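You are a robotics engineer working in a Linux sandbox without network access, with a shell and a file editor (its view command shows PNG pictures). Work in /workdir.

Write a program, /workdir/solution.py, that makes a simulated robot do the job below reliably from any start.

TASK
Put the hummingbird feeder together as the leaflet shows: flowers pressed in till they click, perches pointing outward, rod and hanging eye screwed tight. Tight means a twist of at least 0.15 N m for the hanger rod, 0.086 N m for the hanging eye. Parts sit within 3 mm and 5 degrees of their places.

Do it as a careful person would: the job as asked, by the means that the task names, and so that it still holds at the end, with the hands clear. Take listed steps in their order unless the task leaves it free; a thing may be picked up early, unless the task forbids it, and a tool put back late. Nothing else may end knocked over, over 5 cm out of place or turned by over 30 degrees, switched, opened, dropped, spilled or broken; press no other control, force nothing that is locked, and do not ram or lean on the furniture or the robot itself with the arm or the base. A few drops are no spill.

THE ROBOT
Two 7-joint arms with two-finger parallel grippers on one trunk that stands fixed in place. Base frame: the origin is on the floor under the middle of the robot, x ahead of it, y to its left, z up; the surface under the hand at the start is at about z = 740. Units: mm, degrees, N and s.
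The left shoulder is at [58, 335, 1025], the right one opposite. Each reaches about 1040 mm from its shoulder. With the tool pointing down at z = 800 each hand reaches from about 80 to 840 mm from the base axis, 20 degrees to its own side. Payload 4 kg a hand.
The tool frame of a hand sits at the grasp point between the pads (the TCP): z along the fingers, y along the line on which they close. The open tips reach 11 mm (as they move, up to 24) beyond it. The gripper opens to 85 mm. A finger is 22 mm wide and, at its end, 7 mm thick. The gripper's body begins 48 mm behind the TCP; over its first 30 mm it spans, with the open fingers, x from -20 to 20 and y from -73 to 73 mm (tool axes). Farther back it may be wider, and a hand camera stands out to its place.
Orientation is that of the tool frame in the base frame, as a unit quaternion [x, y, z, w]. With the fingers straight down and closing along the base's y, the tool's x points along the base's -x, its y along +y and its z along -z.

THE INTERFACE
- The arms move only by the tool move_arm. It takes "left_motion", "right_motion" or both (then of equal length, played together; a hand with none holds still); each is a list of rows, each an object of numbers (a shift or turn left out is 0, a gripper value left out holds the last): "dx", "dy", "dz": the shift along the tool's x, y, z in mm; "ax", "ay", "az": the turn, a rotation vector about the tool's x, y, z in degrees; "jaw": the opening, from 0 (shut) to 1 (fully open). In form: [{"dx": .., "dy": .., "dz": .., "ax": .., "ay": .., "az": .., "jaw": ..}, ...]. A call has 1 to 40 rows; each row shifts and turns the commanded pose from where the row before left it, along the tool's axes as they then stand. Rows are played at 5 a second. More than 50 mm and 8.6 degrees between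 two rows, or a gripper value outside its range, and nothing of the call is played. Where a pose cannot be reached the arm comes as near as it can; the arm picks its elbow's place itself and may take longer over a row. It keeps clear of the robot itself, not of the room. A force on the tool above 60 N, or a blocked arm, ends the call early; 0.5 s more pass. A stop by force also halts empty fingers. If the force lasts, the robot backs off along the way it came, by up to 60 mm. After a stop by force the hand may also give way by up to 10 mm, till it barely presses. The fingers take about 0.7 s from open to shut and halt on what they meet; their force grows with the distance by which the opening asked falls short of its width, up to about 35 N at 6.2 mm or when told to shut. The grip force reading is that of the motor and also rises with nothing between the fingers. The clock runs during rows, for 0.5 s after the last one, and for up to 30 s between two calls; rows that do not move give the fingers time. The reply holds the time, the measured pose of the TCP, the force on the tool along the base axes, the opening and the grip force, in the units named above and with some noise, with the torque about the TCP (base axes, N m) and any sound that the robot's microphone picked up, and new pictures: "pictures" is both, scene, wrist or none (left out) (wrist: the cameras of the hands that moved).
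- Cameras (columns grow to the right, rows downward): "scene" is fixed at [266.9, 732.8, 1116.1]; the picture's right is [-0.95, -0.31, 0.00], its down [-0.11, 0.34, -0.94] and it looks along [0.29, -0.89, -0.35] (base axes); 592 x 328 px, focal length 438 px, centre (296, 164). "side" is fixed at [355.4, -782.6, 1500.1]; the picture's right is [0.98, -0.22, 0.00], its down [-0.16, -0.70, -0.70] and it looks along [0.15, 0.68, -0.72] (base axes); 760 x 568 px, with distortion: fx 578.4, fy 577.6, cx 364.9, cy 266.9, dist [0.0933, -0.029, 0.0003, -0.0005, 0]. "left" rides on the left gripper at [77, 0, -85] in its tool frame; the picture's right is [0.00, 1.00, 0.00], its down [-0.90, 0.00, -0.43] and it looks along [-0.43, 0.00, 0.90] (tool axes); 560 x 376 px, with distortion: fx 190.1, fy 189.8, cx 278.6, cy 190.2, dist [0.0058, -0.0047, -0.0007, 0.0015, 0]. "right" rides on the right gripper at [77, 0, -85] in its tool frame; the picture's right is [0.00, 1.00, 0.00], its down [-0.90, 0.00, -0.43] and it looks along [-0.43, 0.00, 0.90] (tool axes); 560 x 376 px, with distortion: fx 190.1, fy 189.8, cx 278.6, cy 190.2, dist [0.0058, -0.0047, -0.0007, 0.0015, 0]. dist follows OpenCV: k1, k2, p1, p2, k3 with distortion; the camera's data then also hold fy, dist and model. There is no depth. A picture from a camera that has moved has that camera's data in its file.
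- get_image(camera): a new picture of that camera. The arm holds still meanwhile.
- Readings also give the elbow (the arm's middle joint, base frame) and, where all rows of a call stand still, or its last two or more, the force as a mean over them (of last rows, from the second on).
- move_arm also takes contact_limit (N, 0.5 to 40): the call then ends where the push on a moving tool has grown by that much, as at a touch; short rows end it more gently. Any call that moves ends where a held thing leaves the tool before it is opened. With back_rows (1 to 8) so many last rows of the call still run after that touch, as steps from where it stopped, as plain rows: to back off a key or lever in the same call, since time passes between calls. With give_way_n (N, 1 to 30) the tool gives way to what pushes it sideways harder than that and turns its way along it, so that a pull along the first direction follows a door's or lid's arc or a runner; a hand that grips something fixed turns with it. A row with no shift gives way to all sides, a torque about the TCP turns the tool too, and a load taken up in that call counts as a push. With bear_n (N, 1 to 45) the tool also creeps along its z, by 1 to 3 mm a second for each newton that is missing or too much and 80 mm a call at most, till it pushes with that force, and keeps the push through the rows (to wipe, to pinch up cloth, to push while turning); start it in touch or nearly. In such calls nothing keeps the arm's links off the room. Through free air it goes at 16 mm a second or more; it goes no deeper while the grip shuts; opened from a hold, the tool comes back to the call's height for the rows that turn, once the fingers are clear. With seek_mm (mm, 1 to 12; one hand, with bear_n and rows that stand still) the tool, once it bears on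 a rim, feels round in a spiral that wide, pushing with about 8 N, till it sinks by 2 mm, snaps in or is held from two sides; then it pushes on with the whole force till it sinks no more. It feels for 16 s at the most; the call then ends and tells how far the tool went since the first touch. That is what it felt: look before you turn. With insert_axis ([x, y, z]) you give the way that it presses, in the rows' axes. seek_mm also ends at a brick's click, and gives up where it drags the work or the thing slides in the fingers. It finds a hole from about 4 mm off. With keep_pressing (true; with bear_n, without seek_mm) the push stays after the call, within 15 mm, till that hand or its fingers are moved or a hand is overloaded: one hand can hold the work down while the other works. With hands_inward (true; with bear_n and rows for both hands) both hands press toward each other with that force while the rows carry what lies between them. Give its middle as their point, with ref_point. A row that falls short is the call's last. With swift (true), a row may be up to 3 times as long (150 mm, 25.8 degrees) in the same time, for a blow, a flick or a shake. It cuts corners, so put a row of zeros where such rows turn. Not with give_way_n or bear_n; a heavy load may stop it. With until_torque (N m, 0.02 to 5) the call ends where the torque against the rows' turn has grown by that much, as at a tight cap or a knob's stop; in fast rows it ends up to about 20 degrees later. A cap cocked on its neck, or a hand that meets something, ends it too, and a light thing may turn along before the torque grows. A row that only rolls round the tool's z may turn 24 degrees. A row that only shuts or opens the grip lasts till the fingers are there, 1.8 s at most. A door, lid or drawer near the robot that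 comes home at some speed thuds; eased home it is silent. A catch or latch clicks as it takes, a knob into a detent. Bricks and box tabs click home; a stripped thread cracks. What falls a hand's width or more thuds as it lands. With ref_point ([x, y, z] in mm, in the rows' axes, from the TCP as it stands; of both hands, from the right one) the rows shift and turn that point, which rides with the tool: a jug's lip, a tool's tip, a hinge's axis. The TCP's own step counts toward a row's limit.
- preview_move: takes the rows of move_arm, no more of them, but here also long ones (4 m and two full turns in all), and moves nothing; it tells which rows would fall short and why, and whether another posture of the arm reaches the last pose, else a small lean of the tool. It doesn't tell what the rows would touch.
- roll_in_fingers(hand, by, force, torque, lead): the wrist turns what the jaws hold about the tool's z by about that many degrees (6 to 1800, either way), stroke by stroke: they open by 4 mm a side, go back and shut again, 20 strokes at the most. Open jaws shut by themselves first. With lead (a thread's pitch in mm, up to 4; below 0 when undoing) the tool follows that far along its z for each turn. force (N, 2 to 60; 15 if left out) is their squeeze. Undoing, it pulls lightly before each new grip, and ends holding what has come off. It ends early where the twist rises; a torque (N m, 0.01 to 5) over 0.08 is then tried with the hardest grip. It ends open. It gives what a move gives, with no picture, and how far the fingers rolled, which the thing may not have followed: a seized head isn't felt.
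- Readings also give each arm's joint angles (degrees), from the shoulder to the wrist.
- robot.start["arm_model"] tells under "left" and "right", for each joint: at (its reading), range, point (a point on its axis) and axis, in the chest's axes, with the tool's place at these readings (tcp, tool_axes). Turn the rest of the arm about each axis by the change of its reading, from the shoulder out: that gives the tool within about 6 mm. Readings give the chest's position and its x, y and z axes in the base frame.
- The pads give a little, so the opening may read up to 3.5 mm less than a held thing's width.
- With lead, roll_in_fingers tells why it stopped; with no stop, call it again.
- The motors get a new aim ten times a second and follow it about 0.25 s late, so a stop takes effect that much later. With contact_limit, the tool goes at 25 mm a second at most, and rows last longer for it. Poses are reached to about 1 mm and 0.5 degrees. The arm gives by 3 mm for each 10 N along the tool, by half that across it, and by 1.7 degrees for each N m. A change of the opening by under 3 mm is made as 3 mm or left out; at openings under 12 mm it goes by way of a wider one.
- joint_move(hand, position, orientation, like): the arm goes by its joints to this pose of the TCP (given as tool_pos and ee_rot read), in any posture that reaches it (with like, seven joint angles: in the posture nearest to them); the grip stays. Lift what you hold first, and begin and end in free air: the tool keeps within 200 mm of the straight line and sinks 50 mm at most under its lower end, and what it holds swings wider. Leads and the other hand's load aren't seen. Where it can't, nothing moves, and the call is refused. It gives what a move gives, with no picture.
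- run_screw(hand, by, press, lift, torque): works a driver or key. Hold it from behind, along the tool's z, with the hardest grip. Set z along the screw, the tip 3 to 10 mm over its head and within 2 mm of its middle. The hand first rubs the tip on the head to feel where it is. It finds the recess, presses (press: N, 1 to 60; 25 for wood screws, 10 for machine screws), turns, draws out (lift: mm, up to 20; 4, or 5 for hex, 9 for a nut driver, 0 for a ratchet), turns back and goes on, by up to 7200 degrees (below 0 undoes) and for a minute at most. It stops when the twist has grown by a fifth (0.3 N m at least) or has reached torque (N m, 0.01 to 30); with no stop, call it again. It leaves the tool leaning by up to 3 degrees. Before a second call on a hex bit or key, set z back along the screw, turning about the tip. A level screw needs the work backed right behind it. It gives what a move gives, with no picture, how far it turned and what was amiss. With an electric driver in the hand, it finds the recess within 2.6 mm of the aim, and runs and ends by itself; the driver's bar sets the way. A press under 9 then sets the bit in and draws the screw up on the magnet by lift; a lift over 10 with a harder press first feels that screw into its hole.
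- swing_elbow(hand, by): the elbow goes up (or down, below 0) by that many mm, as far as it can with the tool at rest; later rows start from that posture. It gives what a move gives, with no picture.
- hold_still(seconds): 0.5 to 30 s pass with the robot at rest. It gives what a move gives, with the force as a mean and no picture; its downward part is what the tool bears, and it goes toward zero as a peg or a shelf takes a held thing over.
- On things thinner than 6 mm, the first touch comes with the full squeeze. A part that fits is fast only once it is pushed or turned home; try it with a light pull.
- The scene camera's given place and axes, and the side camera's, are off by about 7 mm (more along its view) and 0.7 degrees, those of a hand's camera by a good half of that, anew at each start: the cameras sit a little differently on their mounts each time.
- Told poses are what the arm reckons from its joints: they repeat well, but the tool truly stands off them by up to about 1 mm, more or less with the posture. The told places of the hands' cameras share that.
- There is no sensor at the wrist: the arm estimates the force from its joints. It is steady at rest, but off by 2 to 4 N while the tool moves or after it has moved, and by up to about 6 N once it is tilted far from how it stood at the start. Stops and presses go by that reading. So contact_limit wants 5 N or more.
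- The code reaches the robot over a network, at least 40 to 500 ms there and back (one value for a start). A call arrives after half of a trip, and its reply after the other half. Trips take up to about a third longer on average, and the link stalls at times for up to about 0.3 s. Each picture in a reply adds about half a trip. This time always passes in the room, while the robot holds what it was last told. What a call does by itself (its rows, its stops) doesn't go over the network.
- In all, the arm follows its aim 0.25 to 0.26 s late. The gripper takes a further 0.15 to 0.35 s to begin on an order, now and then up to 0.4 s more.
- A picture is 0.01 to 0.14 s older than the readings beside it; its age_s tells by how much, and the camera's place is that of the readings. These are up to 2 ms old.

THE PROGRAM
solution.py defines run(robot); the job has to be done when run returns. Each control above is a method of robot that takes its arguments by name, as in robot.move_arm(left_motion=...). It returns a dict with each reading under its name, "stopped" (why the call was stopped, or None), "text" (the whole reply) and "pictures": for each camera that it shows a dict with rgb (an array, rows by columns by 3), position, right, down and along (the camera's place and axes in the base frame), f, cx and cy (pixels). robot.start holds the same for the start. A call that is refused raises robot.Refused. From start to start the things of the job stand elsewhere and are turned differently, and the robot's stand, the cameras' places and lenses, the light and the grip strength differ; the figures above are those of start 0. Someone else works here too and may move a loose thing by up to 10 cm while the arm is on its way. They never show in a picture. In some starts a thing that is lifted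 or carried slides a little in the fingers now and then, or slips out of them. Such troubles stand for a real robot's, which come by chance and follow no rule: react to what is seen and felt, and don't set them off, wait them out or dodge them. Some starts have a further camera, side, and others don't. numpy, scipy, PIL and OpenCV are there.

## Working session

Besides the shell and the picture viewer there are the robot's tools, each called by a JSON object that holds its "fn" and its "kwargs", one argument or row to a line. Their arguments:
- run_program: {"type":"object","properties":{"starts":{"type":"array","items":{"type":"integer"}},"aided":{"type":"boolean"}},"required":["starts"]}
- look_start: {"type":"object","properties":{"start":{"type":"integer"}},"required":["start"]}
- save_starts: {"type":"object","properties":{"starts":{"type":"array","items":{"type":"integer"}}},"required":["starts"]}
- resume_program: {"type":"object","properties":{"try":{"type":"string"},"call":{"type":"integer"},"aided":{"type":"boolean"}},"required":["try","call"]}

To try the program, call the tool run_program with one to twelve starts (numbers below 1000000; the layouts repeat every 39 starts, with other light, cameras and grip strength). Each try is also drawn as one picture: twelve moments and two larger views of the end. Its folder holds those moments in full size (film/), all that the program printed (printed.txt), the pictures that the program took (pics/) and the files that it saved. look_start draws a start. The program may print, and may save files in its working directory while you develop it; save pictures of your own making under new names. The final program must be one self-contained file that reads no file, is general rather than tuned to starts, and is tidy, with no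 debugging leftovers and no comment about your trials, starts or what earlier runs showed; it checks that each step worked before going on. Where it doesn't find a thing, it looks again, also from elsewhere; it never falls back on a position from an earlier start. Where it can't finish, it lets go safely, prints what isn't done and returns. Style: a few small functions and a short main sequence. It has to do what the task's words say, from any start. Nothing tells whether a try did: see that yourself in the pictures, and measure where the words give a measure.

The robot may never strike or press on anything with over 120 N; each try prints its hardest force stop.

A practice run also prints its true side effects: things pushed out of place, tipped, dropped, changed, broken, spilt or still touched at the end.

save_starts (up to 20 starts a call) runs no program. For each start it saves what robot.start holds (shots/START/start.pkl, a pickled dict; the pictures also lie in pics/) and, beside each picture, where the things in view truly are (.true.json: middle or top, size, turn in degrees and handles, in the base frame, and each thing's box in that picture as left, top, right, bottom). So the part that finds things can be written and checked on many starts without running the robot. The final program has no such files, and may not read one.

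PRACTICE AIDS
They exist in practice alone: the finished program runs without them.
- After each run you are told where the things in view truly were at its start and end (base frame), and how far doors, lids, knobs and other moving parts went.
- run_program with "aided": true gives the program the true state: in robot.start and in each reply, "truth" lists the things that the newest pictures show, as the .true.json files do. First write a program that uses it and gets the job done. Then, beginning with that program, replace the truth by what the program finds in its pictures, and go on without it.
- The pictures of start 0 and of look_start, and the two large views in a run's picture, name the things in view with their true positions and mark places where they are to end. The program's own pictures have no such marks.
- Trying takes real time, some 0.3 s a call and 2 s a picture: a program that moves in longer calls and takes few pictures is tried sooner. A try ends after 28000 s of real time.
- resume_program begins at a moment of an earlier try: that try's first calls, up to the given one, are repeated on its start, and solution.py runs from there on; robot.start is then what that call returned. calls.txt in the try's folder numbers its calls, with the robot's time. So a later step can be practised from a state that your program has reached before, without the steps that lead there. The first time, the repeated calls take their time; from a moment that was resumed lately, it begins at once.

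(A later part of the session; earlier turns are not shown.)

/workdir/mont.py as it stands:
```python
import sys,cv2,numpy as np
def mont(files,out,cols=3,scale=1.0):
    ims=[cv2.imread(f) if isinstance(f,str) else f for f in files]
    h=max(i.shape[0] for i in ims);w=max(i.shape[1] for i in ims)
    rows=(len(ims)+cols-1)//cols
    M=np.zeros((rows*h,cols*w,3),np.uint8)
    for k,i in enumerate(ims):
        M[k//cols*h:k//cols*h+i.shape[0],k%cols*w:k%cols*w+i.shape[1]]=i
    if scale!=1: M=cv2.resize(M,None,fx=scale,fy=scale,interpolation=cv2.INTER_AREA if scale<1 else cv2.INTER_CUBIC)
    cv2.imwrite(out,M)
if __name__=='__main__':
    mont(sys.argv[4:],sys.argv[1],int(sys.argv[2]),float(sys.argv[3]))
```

```bash
cd /workdir; sed -n 1,420p act.py
```

```text
from see import *  #DBG
from dbg import log, truths  #DBG

# ---------------------------------------------------------------- room to move

def filled(pieces, spacing):
    """Points that fill convex pieces."""
    points = [np.concatenate(pieces)]
    for piece in pieces:
        corners = piece[::len(piece) // 32 + 1]
        share = np.linspace(0, 1, int(np.ptp(piece, axis=0).max() / spacing) + 2)[:, None, None, None]
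        points.append((corners[:, None] * share + corners * (1 - share)).reshape(-1, 3))
    points = np.concatenate(points)
    return points[np.unique(points // spacing, axis=0, return_index=True)[1]]


@lru_cache(None)
def hand_shape(*gaps):
    """Points of the finger ends and of the rest of the hand, at these openings."""
    pieces = [gripper_pieces(gap) for gap in gaps]
    ends = [piece for each in pieces for piece in (each[0], each[4])]
    rest = [piece for each in pieces for piece in each[1:4] + each[5:-1]]
    rest += [lathe((46, -85), (46, -360), sides=12), box((30, 102), (-24, 24), (-125, -72)),
             box((0, 90), (-48, 48), (-215, -140))]
    return np.r_[np.concatenate(ends), filled(ends, 4)], filled(rest, 11)


class Terrain:
    """Height maps of things on the table, in which they are grown by 2, 6, 12 and 24 mm."""

    def __init__(self, things):
        heights, self.maps = np.full((900, 650), TABLE, np.float32), []
        pieces = [apply(thing.frame, piece) for thing in things for piece in thing.part.pieces]
        for piece in sorted(pieces, key=lambda piece: piece[:, 2].max()):
            cv2.fillConvexPoly(heights, cv2.convexHull(self.cells(piece)), piece[:, 2].max())
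        for size in (3, 5, 7, 13):
            heights = cv2.dilate(heights, cv2.getStructuringElement(cv2.MORPH_ELLIPSE, (size, size)))
            self.maps.append(heights)

    @staticmethod
    def cells(points):
        return np.int32(np.clip(points[:, :2] / 2 + (0.5, 450.5), 0, (649, 899)))

    def depths(self, points):
        """How far points reach down into each map."""
        u, v = self.cells(points).T
        return np.array([(heights[v, u] - points[:, 2]).max() for heights in self.maps])

    def crowding(self, tool, hold):
        """A cost for how close the hand comes to things; infinite if it would touch them."""
        ends, rest = (self.depths(apply(tool, points)) for points in hand_shape(hold.width, hold.gap))
        hits = (ends > -0.8) | (rest[[1, 2, 3, 3]] > -5)
        return np.inf if hits[0] else hits[1:] @ (4, 2, 1)

    def cheapest(self, tools, costs, hold, limit):
        """The least cost under a limit among tool poses once crowding is added, and its index."""
        lowest = (tools[:, 2, :3] @ hand_shape(hold.width, hold.gap)[0].T).min(1) + tools[:, 2, 3]
        costs, index = np.where(lowest < TABLE + 0.8, np.inf, costs), None
        for k in np.argsort(costs):
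            if costs[k] >= limit:
                break
            cost = costs[k] + self.crowding(tools[k], hold)
            if cost < limit:
                limit, index = cost, k
        return limit, index


def open_ground(things, places):
    """How far each place is from the nearest thing."""
    points = np.concatenate([apply(thing.frame, filled(thing.part.pieces, 10)) for thing in things])
    return KDTree(points[:, :2]).query(places[:, :2])[0]


# ---------------------------------------------------------------- the hands

DOWN = np.diag([-1.0, 1.0, -1.0])
ROW = ('dx', 'dy', 'dz', 'ax', 'ay', 'az')
WRIST, FOREARM, UPPER_ARM = 309.5, 314.0, 421.0


def lean(tools):
    return np.degrees(np.arccos(np.clip(-tools[..., 2, 2], -1, 1)))


class Hand:
    """One arm. `aim` is its commanded pose, `tool` the measured one, `load` what it holds."""

    def __init__(self, robot, name):
        self.robot, self.name, self.side = robot, name, 1 if name == 'left' else -1
        self.shoulder = np.add(robot.start['chest position'], robot.start['arm_model'][name]['point'][1])
        self.mount, self.load, self.heard = np.eye(4), None, ''
        self.read(robot.start)
        self.aim, self.usual = self.tool, [*self.joints[:6], 0]

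    def read(self, reply):
        self.reply, self.gap, self.joints = reply, reply[self.name + '_finger_gap'], reply[self.name + '_joint angles']
        self.tool = pose(reply[self.name + '_tool_pos'], Rotation.from_quat(reply[self.name + '_ee_rot']).as_matrix())
        self.heard += str(reply.get('heard', ''))

    def command(self, control, **arguments):
        try:
            self.read(control(**arguments))
        except self.robot.Refused as refusal:
            raise Trouble(refusal) from refusal

    def view(self):
        return View(self.reply['pictures'][self.name], self.mount, self.gap)

    def arm(self, tools):
        """The line from the shoulder to the wrist."""
        return tools[..., :3, 3] - WRIST * tools[..., :3, 2] - self.shoulder

    def roll(self, tools):
        """How far the tool is turned from having its camera toward the shoulder, the way the wrist can."""
        x, z = tools[..., :3, 0], tools[..., :3, 2]
        return (self.side * (heading(z * x[..., 2:] / (z[..., 2:] - 1.000001) - x) - heading(self.arm(tools))) + 10) % 360 - 10

    def stance(self, place, roll, slant=(0, 0)):
        """The tool pose at a place with this roll, leaning by the rotation vector `slant`."""
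        frame = twist(np.r_[place, slant, 0])
        return frame @ pose(axes=rot('z', heading(self.arm(frame @ pose(axes=DOWN))) + self.side * roll) @ DOWN)

    def strain(self, tools):
        """A cost for how awkward tool poses are; infinite where they are out of reach."""
        arm = self.arm(tools)
        span, wrist = norm(arm, axis=-1), arm + self.shoulder
        pitch = np.arcsin(arm[..., 2] / span) - np.arccos(np.clip(
            (span ** 2 + FOREARM ** 2 - UPPER_ARM ** 2) / (2 * FOREARM * span), -1, 1))
        ahead = (arm[..., :2] * tools[..., :2, 2]).sum(-1) / norm(arm[..., :2], axis=-1)
        bend = np.degrees(np.arccos(np.clip(np.cos(pitch) * ahead + np.sin(pitch) * tools[..., 2, 2], -1, 1)))
        skew = np.degrees(abs(tools[..., 2, 1]))
        slack = np.min([(720 - span) / 40, (span - 290) / 60, (105 - bend) / 15, (bend - 12) / 20,
                        (168 - 0.7 * lean(tools) - abs(self.roll(tools) - 180)) / 25, (64 - lean(tools)) / 5,
                        (wrist[..., 0] - 200) / 50, (wrist[..., 1] * self.side + 300) / 50, 20 - skew], axis=0)
        return np.where(slack < 0, np.inf, 2 * np.maximum(1 - slack, 0) + 0.06 * lean(tools) + 0.15 * skew)

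    def within_reach(self, tool):
        """The pose, moved level toward or away from the shoulder as far as the arm needs."""
        arm = self.arm(tool)
        level = np.clip(norm(arm[:2]), *np.sqrt(np.maximum(np.square([285, 724]) - arm[2] ** 2, 200 ** 2)))
        return shifted(tool, arm * (1, 1, 0) * (level / norm(arm[:2]) - 1))

    def between(self, start, goal, step=44, turn=7.6):
        """The poses of the rows that lead from one pose to another."""
        ends = [np.r_[tool[:3, 3], self.roll(tool), np.cross(-UP, tool[:3, 2])[:2]
                      * lean(tool) / max(norm(tool[:2, 2]), 1e-9)] for tool in (start, goal)]
        count = int(max(norm(goal[:3, 3] - start[:3, 3]) / step, abs(ends[1][3] - ends[0][3]) / turn)) + 1
        while True:
            way = [self.within_reach(self.stance(s[:3], s[3], s[4:])) for s in np.linspace(*ends, count + 1)[1:]]
            steps = np.array([untwist(inverse(a) @ b) for a, b in zip([start] + way, way)])
            if count > 99 or max(norm(steps[:, :3], axis=1).max() / step, norm(steps[:, 3:], axis=1).max() / turn) < 1.1:
                return way
            count += 1

    def play(self, rows, look=False, **options):
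        """Run rows; tells whether a touch ended them."""
        for k in range(0, len(rows), 40):
            if look and k + 40 >= len(rows):
                options['pictures'] = 'wrist'
            self.command(self.robot.move_arm, **{self.name + '_motion': rows[k:k + 40]}, **options)
            for row in rows[k:k + 40]:
                self.aim = self.aim @ twist([row.get(key, 0) for key in ROW])
            error, stopped = untwist(inverse(self.aim) @ self.tool), self.reply['stopped']
            log(self, 'play', len(rows), options, error)  #DBG
            if 'bear_n' in options and not stopped:
                self.aim = self.tool @ pose((0, 0, 0.3 * max(self.reply[self.name + '_force'][2], 0)))
            elif stopped or norm(error) > 2:
                self.aim = self.tool
            else:
                self.aim = self.aim @ twist(0.3 * error)
            if stopped and 'left the tool' in stopped:
                self.load = None
                raise Trouble('a part slipped out of the fingers')
            if stopped and 'contact_limit' in options:
                return True
            if stopped or 'out of reach' in self.reply['text']:
                if abs(self.joints[6]) > 170:  # at the end of its roll the arm cannot even rise
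                    self.command(self.robot.move_arm, **{self.name + '_motion': [{'az': -self.side * self.joints[6] / 8}]})
                    self.aim = self.tool
                raise Trouble(stopped or 'a pose was out of reach')
        return False

    def go(self, *goals, gap=None, **options):
        """Move through poses, pausing at each; an empty hand moves faster."""
        options.setdefault('swift', not self.load and 'contact_limit' not in options)
        way = [self.aim]
        for goal in goals:
            if norm(untwist(inverse(way[-1]) @ goal)) > 0.3:
                way += self.between(way[-1], goal, *(70, 16) * options['swift'])
                way += way[-1:]
        rows = [dict(zip(ROW, untwist(inverse(a) @ b).tolist())) for a, b in zip(way, way[1:])] + [{}]
        if gap is not None:
            rows[0]['jaw'] = gap / 85
        return self.play(rows, **options)

    def right_wrist(self):
        """If a leaning grasp has bent the wrist over to its other side, swing it back high above the table."""
        log(self, 'joints', self.joints, self.reply[self.name + '_elbow'])  #DBG
        if self.joints[5] < 0:
            self.go(raised(self.aim, max(0, 1070 - self.aim[2, 3])))
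            tool = self.stance(self.aim[:3, 3], 180)
            self.command(self.robot.joint_move, hand=self.name, position=tool[:3, 3].tolist(), like=self.usual,
                         orientation=Rotation.from_matrix(tool[:3, :3]).as_quat().tolist())
            self.aim = self.tool
            log(self, 'unflipped', self.joints, self.reply['text'][:300])  #DBG

    def lower(self, goal):
        """Move gently until a touch; tells how far above the goal the tool stays."""
        self.go(goal, contact_limit=6)
        return self.tool[2, 3] - goal[2, 3]

    def jaws(self, gap):
        self.play([{'jaw': gap / 85}])

    def lift_off(self, force, gap):
        """Take a push away, open the fingers and rise clear, however far the arm had given."""
        self.play([{'dz': -0.3 * force}, {}])
        self.jaws(gap)
        self.go(raised(self.aim, 6 + force / 2))


# ---------------------------------------------------------------- planning

# A part's pose in the tool frame, with the openings on it and clear of it, and a cost for how insecure that is.
Hold = namedtuple('Hold', 'width gap height frame cost')
# A pose for a part, with the cost of going on from there. `lean` limits the tool's lean, and `roll` is
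# the wrist's roll from the middle of its range with which a part that is screwed on has to arrive.
Goal = namedtuple('Goal', 'frame cost seat lean roll', defaults=(0, None, 64, np.nan))
Plan = namedtuple('Plan', 'cost hand thing hold start goal')


@lru_cache(None)
def holds(part):
    """The ways to hold a part in which the hand touches it only where it is meant to."""
    body, found = filled(part.pieces, 2 + part.radius // 20), []
    for grip in part.grips:
        tip = tip_reach(grip.width)
        for yaw, tilt, depth, side in product(grip.yaws, grip.leans, grip.depths, (0, -4, 4, -7, 7)):
            axes = rot('z', yaw) @ rot('y', tilt) @ DOWN
            frame = inverse(pose(UP * grip.height - axes @ (side, 0, tip - depth), axes))
            x, y, z = apply(frame, body).T
            beside = abs(y) - grip.width / 2
            fingers = (abs(x) < 12) & (z < tip + 1) & (beside > 0.7) & ((beside < 22) | (z < tip - 34))
            if (tilt or not side) and not np.any(fingers | (abs(x) < 22) & (z < -46)):
                cost = 0.08 * side ** 2 + 0.5 * (grip.depths[0] - depth)
                found.append(Hold(grip.width, grip.width + part.play, grip.height, frame, cost))
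    return found


def plan(hand, thing, terrain, goals):
    """The cheapest way for a hand to take a thing to one of the goals."""
    options, now = holds(thing.part), hand.roll(hand.aim)
    rolls_along = thing.part is EYE and not upright(thing.frame)  # closing fingers take its ring at any spin
    starts = thing.frame @ (SPINS if rolls_along else thing.part.spins)
    grasps = inverse([hold.frame for hold in options])[:, None]
    picks = starts @ grasps
    taking = (hand.strain(picks) + 0.004 * abs(hand.roll(picks) - now) + norm(thing.middle - hand.aim[:3, 3]) / 200
              + [[hold.cost] for hold in options])
    usable = np.flatnonzero(taking.min(1) < np.inf)
    frames, costs, _, leans, rolls = zip(*goals)
    puts = np.array(frames) @ grasps[usable]
    roll = hand.roll(puts)
    putting = (np.where(lean(puts) > leans, np.inf, hand.strain(puts)) + costs
               + np.where(np.isnan(rolls), 0.003 * abs(roll - now), 0.2 * abs((roll - 180) * hand.side - rolls)))
    least, chosen = taking[usable].min(1) + putting.min(1), Plan(np.inf, hand, thing, None, None, None)
    for k in np.argsort(least):
        if least[k] >= chosen.cost:
            break
        hold = options[usable[k]]
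        take, i = terrain.cheapest(picks[usable[k]], taking[usable[k]], hold, chosen.cost - putting[k].min())
        put, j = terrain.cheapest(puts[k], putting[k], hold, chosen.cost - take if i is not None else 0)
        if j is not None:
            chosen = Plan(take + put, hand, thing, hold, starts[i], goals[j])
    return chosen


# ---------------------------------------------------------------- the bench

# A step of the leaflet. Seats are poses on the cover. Coming down, the part meets the feeder `entry`
# above its seat and comes to rest `proud` above it.
Step = namedtuple('Step', 'part seats entry proud finish lean roll', defaults=(36, np.nan))
Load = namedtuple('Load', 'part frame origin')
UNDER_COVER = pose((0, 0, -29))


class Bench:
    """What stands on the table, and the moves that keep clear of it."""

    def __init__(self, robot):
        self.hands = [Hand(robot, 'left'), Hand(robot, 'right')]
        self.hand = self.hands[0]
        self.fixed, self.loose, self.mounted = [], [], []
        self.feeder, self.edge, self.searches = pose(), 0, 0

    def known(self):
        return self.fixed + [Thing(part, self.feeder @ seat) for part, seat in self.mounted]

    def things(self, without=None):
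        return self.known() + [thing for thing in self.loose if thing is not without]

    def taken(self, part):
        """The seats that hold a part of this kind."""
        return [seat for other, seat in self.mounted if other is part]

    def use(self, hand):
        if hand is not self.hand:
            self.park()
        self.hand = hand

    def park(self):
        self.travel(self.hand.stance((380, 480 * self.hand.side, 990), np.clip(self.hand.roll(self.hand.aim), 15, 320)))

    def headroom(self, tools, gap=None):
        """The height at which the hand and its load pass all things at each of these poses."""
        hand, terrain = self.hand, Terrain(self.things())
        body = np.concatenate(hand_shape(round(hand.gap), round(gap or hand.gap)))
        if hand.load:
            body = np.r_[body, apply(hand.load.frame, filled(hand.load.part.pieces, 8))]
        return max(tool[2, 3] + terrain.depths(apply(tool, body))[-1] for tool in tools) + 18

    def travel(self, goal, **options):
        """Go up as far as needed, across, and down to the goal."""
        self.hand.right_wrist()
        start = self.hand.aim
        height = self.headroom([start] + self.hand.between(start, goal, 20, 7), options.get('gap'))
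        self.hand.go(*(raised(tool, max(0, height - tool[2, 3])) for tool in (start, goal)), goal, **options)

    def look(self, tool, **options):
        """A view from the nearest free pose above this one."""
        tool = self.hand.within_reach(tool)
        self.travel(raised(tool, max(0, self.headroom([tool], options.get('gap')) - tool[2, 3])), look=True, **options)
        return self.hand.view()

    def viewpoint(self, thing, axes):
        """The tool pose with these axes from which the camera sees a thing clear of the fingers."""
        radius = thing.part.radius
        return pose(thing.middle - axes @ (35 + 0.3 * radius, 0, 50 + radius + thing.part.middle[2]), axes)

    def sweep(self, inner=520, outer=690, roll=15):
        """Views of the whole table from both hands."""
        views = {}
        for hand in self.hands:
            self.use(hand)
            stances = [hand.stance((inner, 120 * hand.side, 920), roll + 95 * k) for k in range(4)]
            stances += [hand.stance((outer, 400 * hand.side, 930), 200, (0, -10)),
                        hand.stance((380, 480 * hand.side, 990), roll + 90)]
            views[hand] = [self.look(stance, gap=85) for stance in stances]
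        return views

    def survey(self):
        """Calibrate the cameras and find everything on the table."""
        first = {hand: hand.view() for hand in self.hands}
        self.hand = self.hands[1]
        views = {hand: views + [first[hand]] for hand, views in self.sweep().items()}
        every = sum(views.values(), [])
        self.fixed = [Thing(LEAFLET, find_leaflet(every))]
        for hand in self.hands:
            hand.mount = calibrate(views[hand], self.fixed)
            log(hand, 'mount', untwist(hand.mount))  #DBG
        self.fixed, self.edge = [Thing(LEAFLET, find_leaflet(every))], find_edge(every)
        self.fixed += sorted(gather(every, (RACK,), self.fixed), key=lambda rack: rack.score)[-1:]
        self.notice(every)

    def notice(self, views):
        """Bring the loose things up to date where these views show them well."""
        shown = [thing for thing in self.loose if any(
            view.past(self.known(), thing.middle).shows(thing.part, thing.frame) > 0.8
            for view in views if view.range(thing.frame) < 330)]
        self.loose = [thing for thing in self.loose if thing not in shown]
        parts = [part for part in LOOSE if len(self.taken(part)) < (4 if part in (FLOWER, PERCH) else 1)]
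        self.loose += gather(views, parts, self.things(), shown)
        log(self.hand, 'notice', [thing for thing in self.loose if thing not in shown], self.fixed)  #DBG

    def base(self):
        """The part that shows where the feeder stands, and its seat."""
        return self.mounted[min(1, len(self.mounted) - 1)]

    def refit(self, view):
        """Measure where the feeder stands, by its cover and flowers or else its bowl; tells how far it has moved."""
        load, feeder = self.hand.load, self.feeder
        if load:
            view = view.without(load.part.pieces, self.hand.tool @ load.frame)
        for spans in ((12, 8, 5), (6, 4, 3), (2, 1.5)):
            sightings, seats, behind = [], [], view
            for part, seat in self.mounted[:0:-1] or self.mounted:
                if part in (BOWL, COVER, FLOWER):
                    sightings.append((behind, part))
                    seats.append(seat)
                behind = behind.without(part.pieces, feeder @ seat)
            x, support = fit(sightings, lambda x, k: feeder @ twist(x) @ seats[k], (8, 8, 0, 0, 0, 5 * (part is COVER)), spans)
            feeder = feeder @ twist(x)
        log(self.hand, 'refit', untwist(inverse(self.feeder) @ feeder), support[-1], feeder[:2, 3], heading(feeder[:3, 0]), truths(self.hand))  #DBG
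        if support[-1] < 0.65:
            raise Trouble('the feeder is not where it stood')
        moved, self.feeder = apart(feeder, self.feeder), feeder
        return moved

    def sits(self, thing, seat):
        """Whether a thing is on a seat, if not yet home."""
        off = inverse(self.feeder @ seat) @ thing.frame
        return norm(off[:2, 3]) < 3.5 and abs(off[2, 3]) < 7 and upright(off) and (
            thing.part is not PERCH or abs(heading(off[:3, 0])) < 8)

    def spin(self, view):
        """By how much the tabs have turned since the feeder was measured, within a quarter turn."""
        tabs = np.concatenate(fourfold(box((84, 90, 95), (-6, 0, 6), [11])))
        hit = 2 * np.int32(view.mask('red') | view.mask('green')) - 1
        return max(range(-45, 45), key=lambda yaw: view.sample(hit, apply(self.feeder, tabs @ rot('z', yaw).T)).sum())

    def find_feeder(self, views):
        """Find the feeder in views from afar, in case it has been moved."""
        part, seat = self.base()
        rivals = [Thing(part, self.feeder @ seat)]
        views = [view.without(LEAFLET.pieces, self.fixed[0].frame) for view in views]
        for view in views:
            labels = view.patches(part.colour)
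            for label in np.flatnonzero(np.bincount(labels.ravel())[1:] > 800) + 1:
                rivals += guesses(view, part, np.argwhere(labels == label)[:, ::-1], rivals[0].frame[2, 3])
        found = best(confirm(views, rival) for rival in rivals if on_table(rival.middle))
        log(self.hand, 'find feeder', found, rivals[0])  #DBG
```

```bash
cd /workdir; sed -n 420,810p act.py; cat build.py
```

```text
        log(self.hand, 'find feeder', found, rivals[0])  #DBG
        if found.score > 0.5:
            frame = max(found.frame @ part.spins, key=lambda frame: frame[:3, 0] @ self.feeder[:3, 0])
            self.feeder = pose((*frame[:2, 3], self.feeder[2, 3]), frame[:3, :3])

    def look_around(self, *places):
        """Look over places from above and take in what has changed."""
        hand = self.hand
        roll = np.clip(hand.roll(hand.aim), 75, 285)
        views = [self.look(hand.stance((*place[:2], 940), roll + turn) @ pose((-50, 0, 0)), gap=85)
                 for place in places for turn in (-50, 50)]
        if self.mounted:
            self.find_feeder(views)
        self.notice(views)

    def search(self):
        """Look over the whole table again, from other places than before."""
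        self.searches += 1
        views = sum(self.sweep(*((400, 600, 50), (590, 720, 30))[self.searches % 2]).values(), [])
        if self.mounted:
            self.find_feeder(views)
        self.loose = []
        self.notice(views)

    def stopovers(self, part, rest, goals):
        """Goals on free ground in easy reach at which a part rests this way."""
        places, found = box(range(self.edge + 100, 700, 20), range(-460, 461, 20), [TABLE]), []
        room, terrain = np.minimum(open_ground(self.things(), places) - part.radius, 110), Terrain(self.things())
        for hand in self.hands:
            place = places[np.argmax(room - 0.25 * abs(norm((places - hand.shoulder)[:, :2], axis=1) - 490)
                                     - 0.1 * abs(places[:, 1] - 150 * hand.side))]
            for yaw in part.yaws[::2] if upright(rest) else range(0, 360, 30):
                stop = Thing(part, part.lying(rot('z', yaw) @ rest, place))
                cost = 6 + min(plan(other, stop, terrain, goals).cost for other in self.hands)
                found += [Goal(stop.frame @ spin, cost) for spin in (part.spins if upright(rest) else [np.eye(4)])]
        return found

    def best_plan(self, things, goals):
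        """The best plan for one of these things; those that lie in the feeder's way come first."""
        terrains = {thing: Terrain([other for other in self.things() if apart(other.frame, thing.frame) > 1])
                    for thing in things}
        return min((plan(hand, thing, terrains[thing], goals) for hand in self.hands for thing in things),
                   key=lambda choice: choice.cost + 0.3 * min(apart(choice.thing.frame, self.feeder), 170))

    def choose(self, part, goals, count):
        """A plan for a part: straight to a goal, or else by way of standing or lying on free ground."""
        things = sorted((thing for thing in self.loose if thing.part is part), key=lambda thing: -thing.score)[:count]
        if not things:
            return None
        rests = [*part.rests[:2], things[0].frame[:3, :3]]
        for enough in (15, 45, 45, np.inf):
            choice = self.best_plan(things, goals)
            if choice.cost < enough:
                return choice
            if rests:
                goals = goals + self.stopovers(part, rests.pop(0), goals)

    def approach(self, part, goals, count=1):
        """Look at a part from close by until a plan for it stands."""
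        looked, searched = None, False
        for _ in range(6):
            choice = self.choose(part, goals, count)
            log(self.hand, 'plan', choice)  #DBG
            if not choice and searched:
                break
            if not choice:
                self.search()
                searched = True
            elif (looked is not None and choice.hand is self.hand and choice.thing.score > 0.55
                  and norm(choice.thing.middle - looked) < 25):
                return choice
            else:
                self.use(choice.hand)
                tool = self.viewpoint(choice.thing, (choice.start @ inverse(choice.hold.frame))[:3, :3])
                aside = 70 * np.sign((self.hand.aim[:3, 3] - tool[:3, 3]) @ tool[:3, 1] or 1)
                first = self.look(tool @ pose((0, aside, -25)), gap=choice.hold.gap)
                self.notice([self.look(tool), first])
                looked = choice.thing.middle
        raise Trouble(f'found no way to take the {part.name}')

    def pick(self, choice):
        hand, part, width = self.hand, choice.thing.part, choice.hold.width
        tool = choice.start @ inverse(choice.hold.frame)
        depth = apply(choice.start, part.points)[:, 2].max() - apply(tool, hand_shape(width)[0])[:, 2].min()
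        self.travel(raised(tool, depth + 5), gap=choice.hold.gap)
        if hand.lower(tool) > 2.5:
            raise Trouble(f'the fingers met something beside the {part.name}')
        frame = inverse(hand.tool) @ choice.start
        frame = shifted(frame, (0, -apply(frame, UP * choice.hold.height)[1], 0))
        hand.jaws(0)
        if not (2 if part is EYE else max(width - 4.5, 2)) < hand.gap < width + 2.5:
            raise Trouble(f'the fingers missed the {part.name}')
        hand.load = Load(part, frame, choice.start)

    def release(self, play=12):
        self.hand.jaws(min(85, self.hand.gap + play))
        self.hand.load = None

    def put_down(self, frame):
        """Set the load down on the table."""
        hand, part = self.hand, self.hand.load.part
        tool = frame @ inverse(hand.load.frame)
        self.travel(raised(tool, 10))
        hand.lower(raised(tool, -1.5))
        self.release(part.play)
        self.loose.append(Thing(part, frame))

    def let_go(self):
        """Put back what the hand holds, and open it."""
        if self.hand.load:
            self.put_down(self.hand.load.origin)
        else:
            self.release()

    def persist(self, action, *arguments, attempts=7):
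        """Do an action; after trouble, see how things stand and try it again."""
        for attempt in range(attempts):
            try:
                if attempt:
                    place = self.hand.aim[:3, 3]
                    self.let_go()
                    self.look_around(place)
                return action(self, *arguments)
            except Trouble as trouble:
                log(self.hand, 'TROUBLE', trouble)  #DBG
                if attempt + 1 == attempts:
                    raise
                print(f'Trying again: {trouble}.')


# ---------------------------------------------------------------- the steps

STROKE = 225  # degrees of screwing with one grip
TRIALS = [0 * UP] + [rot('z', 30 * k) @ (2.2 + 2 * (k % 2), 0, 0) for k in (*range(0, 12, 2), *range(1, 12, 2))]


def fetch(bench, part, goals, count=1):
    """Get a part into the hand in a way in which it can be brought to one of the goals; tells which."""
    for _ in range(5):
        choice = bench.approach(part, goals, count)
        bench.pick(choice)
        bench.loose.remove(choice.thing)
        if any(choice.goal is goal for goal in goals):
            return choice.goal
        bench.put_down(choice.goal.frame)
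    raise Trouble(f'the {part.name} would not stand up')


def site_bowl(bench):
    """Have the bowl stand where both hands reach it and the feeder has room."""
    if not any(thing.part is BOWL for thing in bench.loose):
        bench.search()
        raise Trouble('the bowl was not found')
    bowl = best(thing for thing in bench.loose if thing.part is BOWL)
    places = np.r_[[bowl.frame[:3, 3]], box(range(max(340, bench.edge + 100), 620, 10), range(-200, 201, 10), [TABLE])]
    room = np.min([open_ground([thing], places) + {COVER: 50, LEAFLET: -15}.get(thing.part, 0)
                   for thing in bench.things(bowl)], axis=0)
    spans = np.array([norm((places - hand.shoulder)[:, :2], axis=1) for hand in bench.hands])
    merit = np.minimum(room, 140) - np.maximum(spans.max(0) - 610, 0) - 0.02 * norm(places - places[0], axis=1)
    log(bench.hand, 'site', places[0], merit[0], places[merit.argmax()], merit.max())  #DBG
    if merit[0] < merit.max() - 15:
        bench.put_down(fetch(bench, BOWL, [Goal(pose(places[merit.argmax()]) @ spin) for spin in SPINS]).frame)
        bowl = bench.loose[-1]
    bench.loose.remove(bowl)
    bench.feeder, bench.mounted = bowl.frame @ inverse(UNDER_COVER), [(BOWL, UNDER_COVER)]


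def insert(bench, step, goal):
    """Bring the load over its seat and lower it until it rests there, feeling round for the way in."""
    hand, part, seat = bench.hand, step.part, inverse(bench.feeder) @ goal.frame

    def tool(height, aside=0):
        return shifted(bench.feeder @ seat @ inverse(hand.load.frame), UP * height + aside)

    lookout = tool(step.entry + 18)
    if part is COVER:  # it hides the bowl from above
        lookout = lookout @ pose((-30, 170 * np.sign((hand.aim - lookout)[:3, 3] @ lookout[:3, 1] or 1), 0))
    bench.refit(bench.look(lookout))
    if part is COVER:
        bench.travel(tool(step.entry + 18))
    for aside in TRIALS:
        hand.go(raised(hand.aim, max(0, (tool(step.entry + 3) - hand.aim)[2, 3])), tool(step.entry + 3, aside))
        if part is PERCH:  # the feeder would tip before a miss is felt
            hand.lower(tool(step.entry - 5, aside))
            hand.play([{}], look=True)
            if bench.refit(hand.view()) > 2.5:
                break
        hand.lower(tool(0.5 if part is PERCH else -4, aside))
        height = (hand.tool - tool(0))[2, 3]
        log(hand, 'inserted', part.name, height, aside)  #DBG
        if height < -2.8:
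            break
        if height < step.proud + 2.5:
            if part is COVER:
                bench.feeder = pose(bench.feeder[:3, 3], rot('z', heading((hand.tool @ hand.load.frame)[:3, 0])))
            hand.load = None
            return
    raise Trouble(f'the {part.name} did not go in')


def leave(bench, seat):
    bench.release()


def press_flower(bench, seat):
    """Push the flower home with the shut finger tips."""
    hand = bench.hand
    bench.release()
    top = hand.stance(apply(bench.feeder @ seat, UP * (19.8 + tip_reach(0))), hand.roll(hand.aim))
    bench.travel(raised(top, 6))
    hand.jaws(0)
    for force in (25, 38):
        hand.play([{}] * 7, bear_n=force)
        height = (hand.tool - top)[2, 3]
        hand.go(raised(top, 6 + force / 4))
        log(hand, 'pressed', height, hand.heard)  #DBG
        if -3 < height < (2 if 'snap' in hand.heard else 0.7):
            return
    raise Trouble('a flower did not click')


def check_perch(bench, seat):
    bench.release()
    view = bench.look(bench.viewpoint(Thing(PERCH, bench.feeder @ seat), bench.hand.aim[:3, :3]))
    bench.refit(view)
    perch = confirm([view], Thing(PERCH, bench.feeder @ seat))
    log(bench.hand, 'perch', untwist(inverse(bench.feeder @ seat) @ perch.frame), perch.score)  #DBG
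    if perch.score < 0.35 or not bench.sits(perch, seat):
        raise Trouble('a perch does not sit on its peg')


def screwing(degrees):
    """Rows that screw in, slowly lest a jolt swing the perches."""
    return [{'az': 45 / 7}] * (degrees * 7 // 45) + [{}]


def stroke(hand, degrees, force):
    """Screw in while pressing, and let go; tells the tool's height under the push."""
    hand.play([{}] * 3, bear_n=force)
    hand.play(screwing(degrees))
    height = hand.tool[2, 3]
    hand.lift_off(force, 38)
    return height


def turn_back(bench, height, degrees):
    """Centre the open fingers on the feeder, ready for a stroke; tells how far the feeder has turned."""
    hand = bench.hand
    tool = hand.stance(apply(bench.feeder, UP * height), 180 + hand.side * degrees / 2)
    if apart(hand.aim, tool) > 8:
        bench.travel(tool, gap=38)
    hand.go(tool, look=True)
    view = hand.view()
    spin = bench.spin(view)
    bench.feeder = bench.feeder @ pose(axes=rot('z', spin))
    bench.refit(view)
    hand.go(pose(apply(bench.feeder, UP * (height - 2)), hand.aim[:3, :3]))
    return spin


def screw_rod(bench, seat):
    """Turn the rod by its collar with the palm on its top until it sinks no more, then hard."""
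    hand, palm, heights = bench.hand, seat[2, 3] + 128.5 - 48, [20] * 3
    if hand.gap < 10:
        stroke(hand, STROKE, 8)
    for _ in range(18):
        spin = turn_back(bench, palm + heights[-1] + 7, STROKE)
        seated = pose(apply(bench.feeder, UP * palm), hand.aim[:3, :3])
        touched = hand.lower(raised(seated, -4)) > 2
        hand.jaws(0)
        if not (touched and 14 < hand.gap < 20):
            raise Trouble('the rod does not stand on the stud')
        if heights[-1] < 1.2 and (abs(spin) > 15 or heights[-3] - heights[-1] < 0.5):
            stroke(hand, 90, 30)
            turn_back(bench, palm + 20, 0)
            return
        heights.append(stroke(hand, STROKE, 14) - seated[2, 3])
        log(hand, 'rod', heights[-1])  #DBG
    raise Trouble('the rod does not screw down')


def turns_along(bench):
    """Screw on by an eighth of a turn; tells whether the whole feeder has turned with the hand."""
    bench.hand.play(screwing(45), look=True)
    log(bench.hand, 'eye', bench.spin(bench.hand.view()), truths(bench.hand))  #DBG
    return abs(bench.spin(bench.hand.view())) > 14


def screw_eye(bench, seat):
    """Turn the eye until the whole feeder, pressed on the table, turns along."""
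    hand, ring = bench.hand, seat[2, 3] + 18 + tip_reach(4.2)
    for degrees in (STROKE, 360 - STROKE) * 8:  # the way back is half a turn, to meet the ring's plane again
        if hand.gap > 10:
            turn_back(bench, ring + 3, degrees)
            hand.jaws(0)
        if not 2 < hand.gap < 10:
            raise Trouble('the eye does not sit on the rod')
        hand.play([{}] * 3, bear_n=10)
        tight = any(turns_along(bench) for _ in range(degrees // 45))
        hand.lift_off(10, 38)
        if tight:
            turn_back(bench, ring + 30, 0)
            return
    raise Trouble('the eye does not screw down')


def swung_perches(bench):
    """The seats of the perches that do not point straight outward, as seen from two sides."""
    seats, swings = bench.taken(PERCH), {}
    for roll in (270, 90) if bench.hand.roll(bench.hand.aim) > 180 else (90, 270):
        view = bench.look(bench.hand.stance(apply(bench.feeder, UP * 200), roll), gap=85)
        bench.refit(view)
        for k, seat in enumerate(seats):
            frame, support = refine([view], PERCH, bench.feeder @ seat, (3, 3, 0, 0, 0, 10))
            swing = heading((inverse(bench.feeder @ seat) @ frame)[:3, 0])
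            swings[k] = max(swings.get(k, (0, 0)), (support * view.shows(PERCH, frame), swing))
    log(bench.hand, 'swings', *swings.values())  #DBG
    if min(swings.values())[0] < 0.4:
        raise Trouble('a perch was not seen on its peg')
    return [seats[k] for k, (_, swing) in swings.items() if abs(swing) > 3.5]


def square_perches(bench):
    """Check that the perches still point outward, and pinch those square that have swung."""
    seats = swung_perches(bench)
    for seat in seats:
        perch = Thing(PERCH, bench.feeder @ seat)
        choice = bench.best_plan([perch], [Goal(perch.frame)])
        if choice.hold:
            bench.use(choice.hand)
            bench.refit(bench.look(bench.viewpoint(perch, (perch.frame @ inverse(choice.hold.frame))[:3, :3])))
            bench.pick(choice._replace(start=bench.feeder @ seat))
            bench.release()
    if seats and swung_perches(bench):
        raise Trouble('a perch does not point outward')


def mount(bench, step):
    """Put one part on its seat, unless it is there already, and finish it off."""
    part = step.part
    seats = [seat for seat in step.seats if not any(seat is other for other in bench.taken(part))]
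    there = [(thing, seat) for thing in bench.loose for seat in seats if thing.part is part and bench.sits(thing, seat)]
    if there:
        thing, seat = there[0]
        bench.loose.remove(thing)
    else:
        spins = part.spins if part is PERCH else SPINS
        goal = fetch(bench, part, [Goal(bench.feeder @ seat @ spin, 0, seat, step.lean, step.roll)
                                   for seat in seats for spin in spins], len(seats))
        seat, bench.hand.heard = goal.seat, ''
        insert(bench, step, goal)
    bench.mounted.append((part, seat))
    try:
        bench.persist(step.finish, seat, attempts=4 if part in (ROD, EYE) else 1)
    except Trouble:
        bench.mounted.pop()
        bench.loose.append(Thing(part, raised(bench.feeder @ seat, step.proud / 2)))
        raise


def around(place, count=1):
    return [pose(axes=rot('z', 90 * k)) @ pose(place) for k in range(count)]


STEPS = (
    Step(COVER, around((0, 0, 0)), 47, 0, leave, 21),
    Step(FLOWER, around((47, 0, 13), 4), 9, 3, press_flower),
    Step(PERCH, around((86.5, 0, 11), 4), 15, 2, check_perch),
    Step(WASHER, around((0, 0, 29)), 18, 0, leave),
    Step(ROD, around((0, 0, 37)), 10, 6, screw_rod, 1, STROKE / 2),
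    Step(MOAT, around((0, 0, 127)), 39, 0, leave),
    Step(EYE, around((0, 0, 157)), 9, 3, screw_eye, 1, STROKE / 2),
)


def run(robot):
    bench, todo = Bench(robot), [step for step in STEPS for _ in step.seats]
    try:
        bench.survey()
        bench.persist(site_bowl)
        while todo:
            bench.persist(mount, todo[0])
            todo.pop(0)
        bench.persist(square_perches, attempts=3)
        print('The feeder is put together.')
    except Trouble as trouble:
        print(f'Not done: {trouble}. Parts left:', ', '.join(step.part.name for step in todo) or 'none')
        with suppress(Trouble):
            bench.let_go()
    with suppress(Trouble):
        bench.park()
import sys,re
final=sys.argv[1:]==['final']
see=open('see.py').read(); act=open('act.py').read()
act=act.replace('from see import *  #DBG\n','').replace('from dbg import log, truths  #DBG\n','' if final else open('dbg.py').read())
s=see.rstrip()+'\n\n\n'+act.lstrip()
if final: s=''.join(l for l in s.splitlines(True) if '#DBG' not in l)
if sys.argv[1:] and not final: s+='\n\n'+open(sys.argv[1]).read()
open('solution.py','w').write(s); compile(s,'solution.py','exec'); print(len(s.splitlines()),'lines')
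```

```bash
cd /workdir; cat dbg.py lv.py lv2.py pv.py xlib.py; ls runs | tail -15; python lv.py 023_start10
```

```text
import numpy as _np, time as _time
_np.set_printoptions(precision=2,suppress=True,linewidth=200)
_T0=_time.time()
def _f(x):
    n=type(x).__name__
    if n=='Thing': return f"{x.part.name}{x.frame[:3,3].round(1)} y{_np.degrees(_np.arctan2(x.frame[1,0],x.frame[0,0])):.0f} t{_np.degrees(_np.arccos(min(1,x.frame[2,2]))):.0f} s{x.score:.2f}"
    if n=='Plan' and not x.hold: return 'no plan'
    if n=='Plan':
        t=x.start@_np.linalg.inv(x.hold.frame); g=x.goal.frame
        return f"cost {x.cost:.1f} {x.hand.name} {_f(x.thing)} w{x.hold.width} hc{x.hold.cost:.1f} lean {_np.degrees(_np.arccos(min(1,-t[2,2]))):.0f} roll {x.hand.roll(t):.0f} -> {g[:3,3].round()} t{_np.degrees(_np.arccos(min(1,g[2,2]))):.0f} {'seat' if x.goal.seat is not None else 'ground'}"
    if isinstance(x,(list,tuple)): return '['+'; '.join(map(_f,x))+']'
    if isinstance(x,float): return f'{x:.2f}'
    return str(x)
def log(h,tag,*a):
    r=h.reply; s=f"[{r['clock']}|{_time.time()-_T0:.0f}] {h.name[0]} {tag} "+' '.join(map(_f,a))
    if tag=='play':
        s+=f" p={h.tool[:3,3]} roll={h.roll(h.tool):.0f} gap={h.gap} F={r[h.name+'_force']} Tz={r[h.name+'_torque'][2]} q7={r[h.name+'_joint angles'][6]} {r.get('heard') or ''} {(r['stopped'] or '')[:110]}"
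        if 'seek_mm' in s or 'short' in r['text']: s+=' TEXT '+' '.join(l for l in r['text'].split('\n') if not l.startswith(('left_','right_','chest','clock')))[:400]
        if r.get('truth') and h.load: s+=' TRUTH '+str([(t['centre'],t['yaw'],t['tilt']) for t in r['truth'] if h.load.part.name in t['name'] and _np.linalg.norm(_np.array(t['centre'])-h.tool[:3,3])<90])
        elif r.get("truth") and "bear_n" in s: s+=" "+truths(h)
    open('log.txt','a').write(s+'\n')
def truths(h):
    T=h.reply.get('truth') or []; c=[t for t in T if 'cover' in t['name']]
    if not c: return ''
    c=c[0]; near=[t for t in T if _np.hypot(t['centre'][0]-c['centre'][0],t['centre'][1]-c['centre'][1])<125]
    return f"TRUE cover {c['centre']} y{(c['yaw']-45)%90} t{c['tilt']} perch {[(t['yaw']-c['yaw']+90)%90-45 for t in near if 'perch' in t['name']]} "+' '.join(f"{t['name'].split()[-1]}{t['centre']}y{t['yaw']}" for t in near if t['name'].split()[-1] in('rod','eye'))
"""lv.py run t0 t1 [all]: compact log between times;  lv.py run: the troubles"""
import sys,re
L=open(f'runs/{sys.argv[1]}/log.txt').read().splitlines()
def t(l): return float(l[1:l.index('|')]) if l.startswith('[') and '|' in l[:10] else -1
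def c(l):
    l=re.sub(r'\|\d+\]',']',l); l=re.sub(r' +',' ',l).replace("'swift': False",'').replace("'swift': True",'sw').replace("'pictures': 'wrist'",'pic').replace("'contact_limit'",'cl').replace('[ ','[')
    l=re.sub(r'stopped in row \d+ \(\w+ hand\): the force on the tool changed.*?lies?|stopped in row \d+ \(\w+ hand\): the force on the tool changed by as much as was asked; the commanded pose now l?','TOUCH',l)
    l=re.sub(r' Tz=\S+ q7=\S+','',l); l=re.sub(r'(play \d+ \{.*?\}) \[.*?\]',r'\1',l); l=re.sub(r'\.0\b','',l); l=l.replace('{, ','{').replace(', }','}').replace('{}','')
    return l[:int(sys.argv[5]) if len(sys.argv)>5 else 230]
if len(sys.argv)==2: print(*[c(l) for l in L if 'TROUBLE' in l],sep='\n')
else:
    for l in L:
        if float(sys.argv[2])<=t(l)<=float(sys.argv[3]) and (len(sys.argv)>4 and re.search(sys.argv[4],l) or len(sys.argv)==4 and ' play ' not in l and ' notice ' not in l): print(c(l))
"""lv2.py run t0 t1 [width]: moves and events, compact"""
import sys,re
w=int(sys.argv[4]) if len(sys.argv)>4 else 210
for l in open(f'runs/{sys.argv[1]}/log.txt'):
    m=re.match(r'\[([\d.]+)\|\d+\] (\w) (\w+) (.*)',l)
    if not m or not float(sys.argv[2])<=float(m[1])<=float(sys.argv[3]) or m[3]=='joints': continue
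    s=m[4]
    if m[3]=='play':
        n=re.search(r"p=\[(.*?)\] roll=(\S+) gap=(\S+) F=\[(.*?)\] Tz=\S+ q7=\S+(.*)",s)
        s=('cl ' if 'contact_limit' in s else '')+('bear ' if 'bear_n' in s else '')+('pic ' if 'pictures' in s else '')+f"{n[1]} r{n[2]} g{n[3]} F{n[4].split()[-1]} "+re.sub(r'stopped in row \d+ \(\w+ hand\): the force on the tool changed.*?(TRU|$)',r'TOUCH \1',n[5])
    elif m[3]=='notice': s=m[3]+' '+s.split('] [leaflet')[0]; s='notice '+'; '.join(s[8:].split('; ')[-4:])
    else: s=m[3]+' '+s
    s=re.sub(r'\.0\b|(?<=\d)\.(?=[ \]])','',re.sub(' +',' ',s)).replace('[ ','[').replace(' ]',']').replace(', ',',')
    print(m[1],m[2],s[:w])
"""pv.py run t t t ...: montage of the hand pictures taken at those times"""
import sys,glob,re,cv2,json,numpy as np
from mont import mont
def pics(run):
    T=[(float(l[1:l.index('|')]),l.split()[1]) for l in open(f'runs/{run}/log.txt') if ' play ' in l[:25] and "'pictures'" in l]
    F=[f for f in sorted(glob.glob(f'runs/{run}/pics/*.png'),key=lambda f:int(re.search(r'/(\d+)_\w+.png',f)[1])) if '/000_' not in f]
    assert len(T)==len(F),(len(T),len(F))
    return [(t,f) for (t,h),f in zip(T,F)]
if __name__=='__main__':
    P=pics(sys.argv[1]); fs=[min(P,key=lambda p:abs(p[0]-float(t)))[1] for t in sys.argv[2:]]; print(fs)
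    mont(fs,'v/m.png',2 if len(fs)<5 else 3,1.25 if len(fs)<5 else 1)
def resumed(robot, mounts, feeder, yaw, upto, hand=0):
    if 'arm_model' not in robot.start:
        robot.start['arm_model']={'left':{'point':[0,[58,335,0]]},'right':{'point':[0,[58,-335,0]]}}
    b=Bench(robot)
    for h,m in zip(b.hands,mounts): h.mount=twist(np.array(m,float))
    b.hand=b.hands[hand]
    b.feeder=pose((*feeder,769),rot('z',yaw)); b.mounted=[(BOWL,UNDER_COVER)]+[(s.part,seat) for s in STEPS[:upto] for seat in s.seats]
    b.edge=250
    return b
M7=([-0.76,1.7,9.32,0.5,0.12,-0.45],[3.95,-3.32,5.65,-0.27,0.14,-0.44])
def regrip(b,seat,above):
    h,palm=b.hand,80.5
    at=lambda z: pose(apply(b.feeder@seat,UP*(palm+z)),h.aim[:3,:3])
    h.go(at(above+2)); above=h.lower(at(-3))+1; h.jaws(0); return above,at(0)[2,3]
020_start4
021_start10
022_start10
023_start1
023_start10
023_start12
023_start16
023_start18
023_start19
023_start20
023_start21
023_start22
023_start23
023_start24
023_start3
[150.4] r TROUBLE a part slipped out of the fingers
[194.2] r TROUBLE the fingers missed the flower
[213] r TROUBLE the fingers missed the flower
[342.3] r TROUBLE a flower did not click
[342.3] r TROUBLE a flower did not click
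[385.3] r TROUBLE found no way to take the flower
[434.2] r TROUBLE found no way to take the flower
[481.5] r TROUBLE found no way to take the flower
[530] r TROUBLE found no way to take the flower
[577.1] r TROUBLE found no way to take the flower
[626.2] r TROUBLE found no way to take the flower
```

```bash
cd /workdir; for s in 18 1 20 21 19 24 16 22 12 3; do echo "== $s"; python lv.py 023_start$s; done
```

```text
== 18
[228.4] r TROUBLE the flower did not go in
[291.6] r TROUBLE a flower did not click
[291.6] r TROUBLE a flower did not click
[343] r TROUBLE found no way to take the flower
[395.9] r TROUBLE found no way to take the flower
[448.4] r TROUBLE found no way to take the flower
[510.8] r TROUBLE found no way to take the flower
[558.1] r TROUBLE found no way to take the flower
== 1
[179.7] r TROUBLE the fingers missed the flower
[310.5] l TROUBLE a pose was out of reach
[319.1] l TROUBLE a pose was out of reach
[338.2] l TROUBLE a pose was out of reach
[351.3] l TROUBLE a pose was out of reach
[370.5] l TROUBLE a pose was out of reach
[379.8] l TROUBLE a pose was out of reach
[398] l TROUBLE a pose was out of reach
== 20
[288] r TROUBLE the flower did not go in
== 21
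[165] r TROUBLE the fingers missed the flower
[223.9] r TROUBLE it found no way there; nothing moved
[226.5] r TROUBLE it found no way there; nothing moved
[228.8] r TROUBLE it found no way there; nothing moved
[231] r TROUBLE it found no way there; nothing moved
[233.2] r TROUBLE it found no way there; nothing moved
[235] r TROUBLE it found no way there; nothing moved
[236.8] r TROUBLE it found no way there; nothing moved
== 19
[104.9] l TROUBLE a part slipped out of the fingers
[291.5] r TROUBLE a perch does not sit on its peg
[291.5] r TROUBLE a perch does not sit on its peg
== 24
[115.5] r TROUBLE a part slipped out of the fingers
[367] r TROUBLE a part slipped out of the fingers
[944.4] l TROUBLE a perch does not point outward
== 16
[633.1] r TROUBLE it found no way there; nothing moved
[640.7] r TROUBLE it found no way there; nothing moved
[685.9] r TROUBLE a part slipped out of the fingers
== 22
[603.8] r TROUBLE it found no way there; nothing moved
== 12

== 3
```

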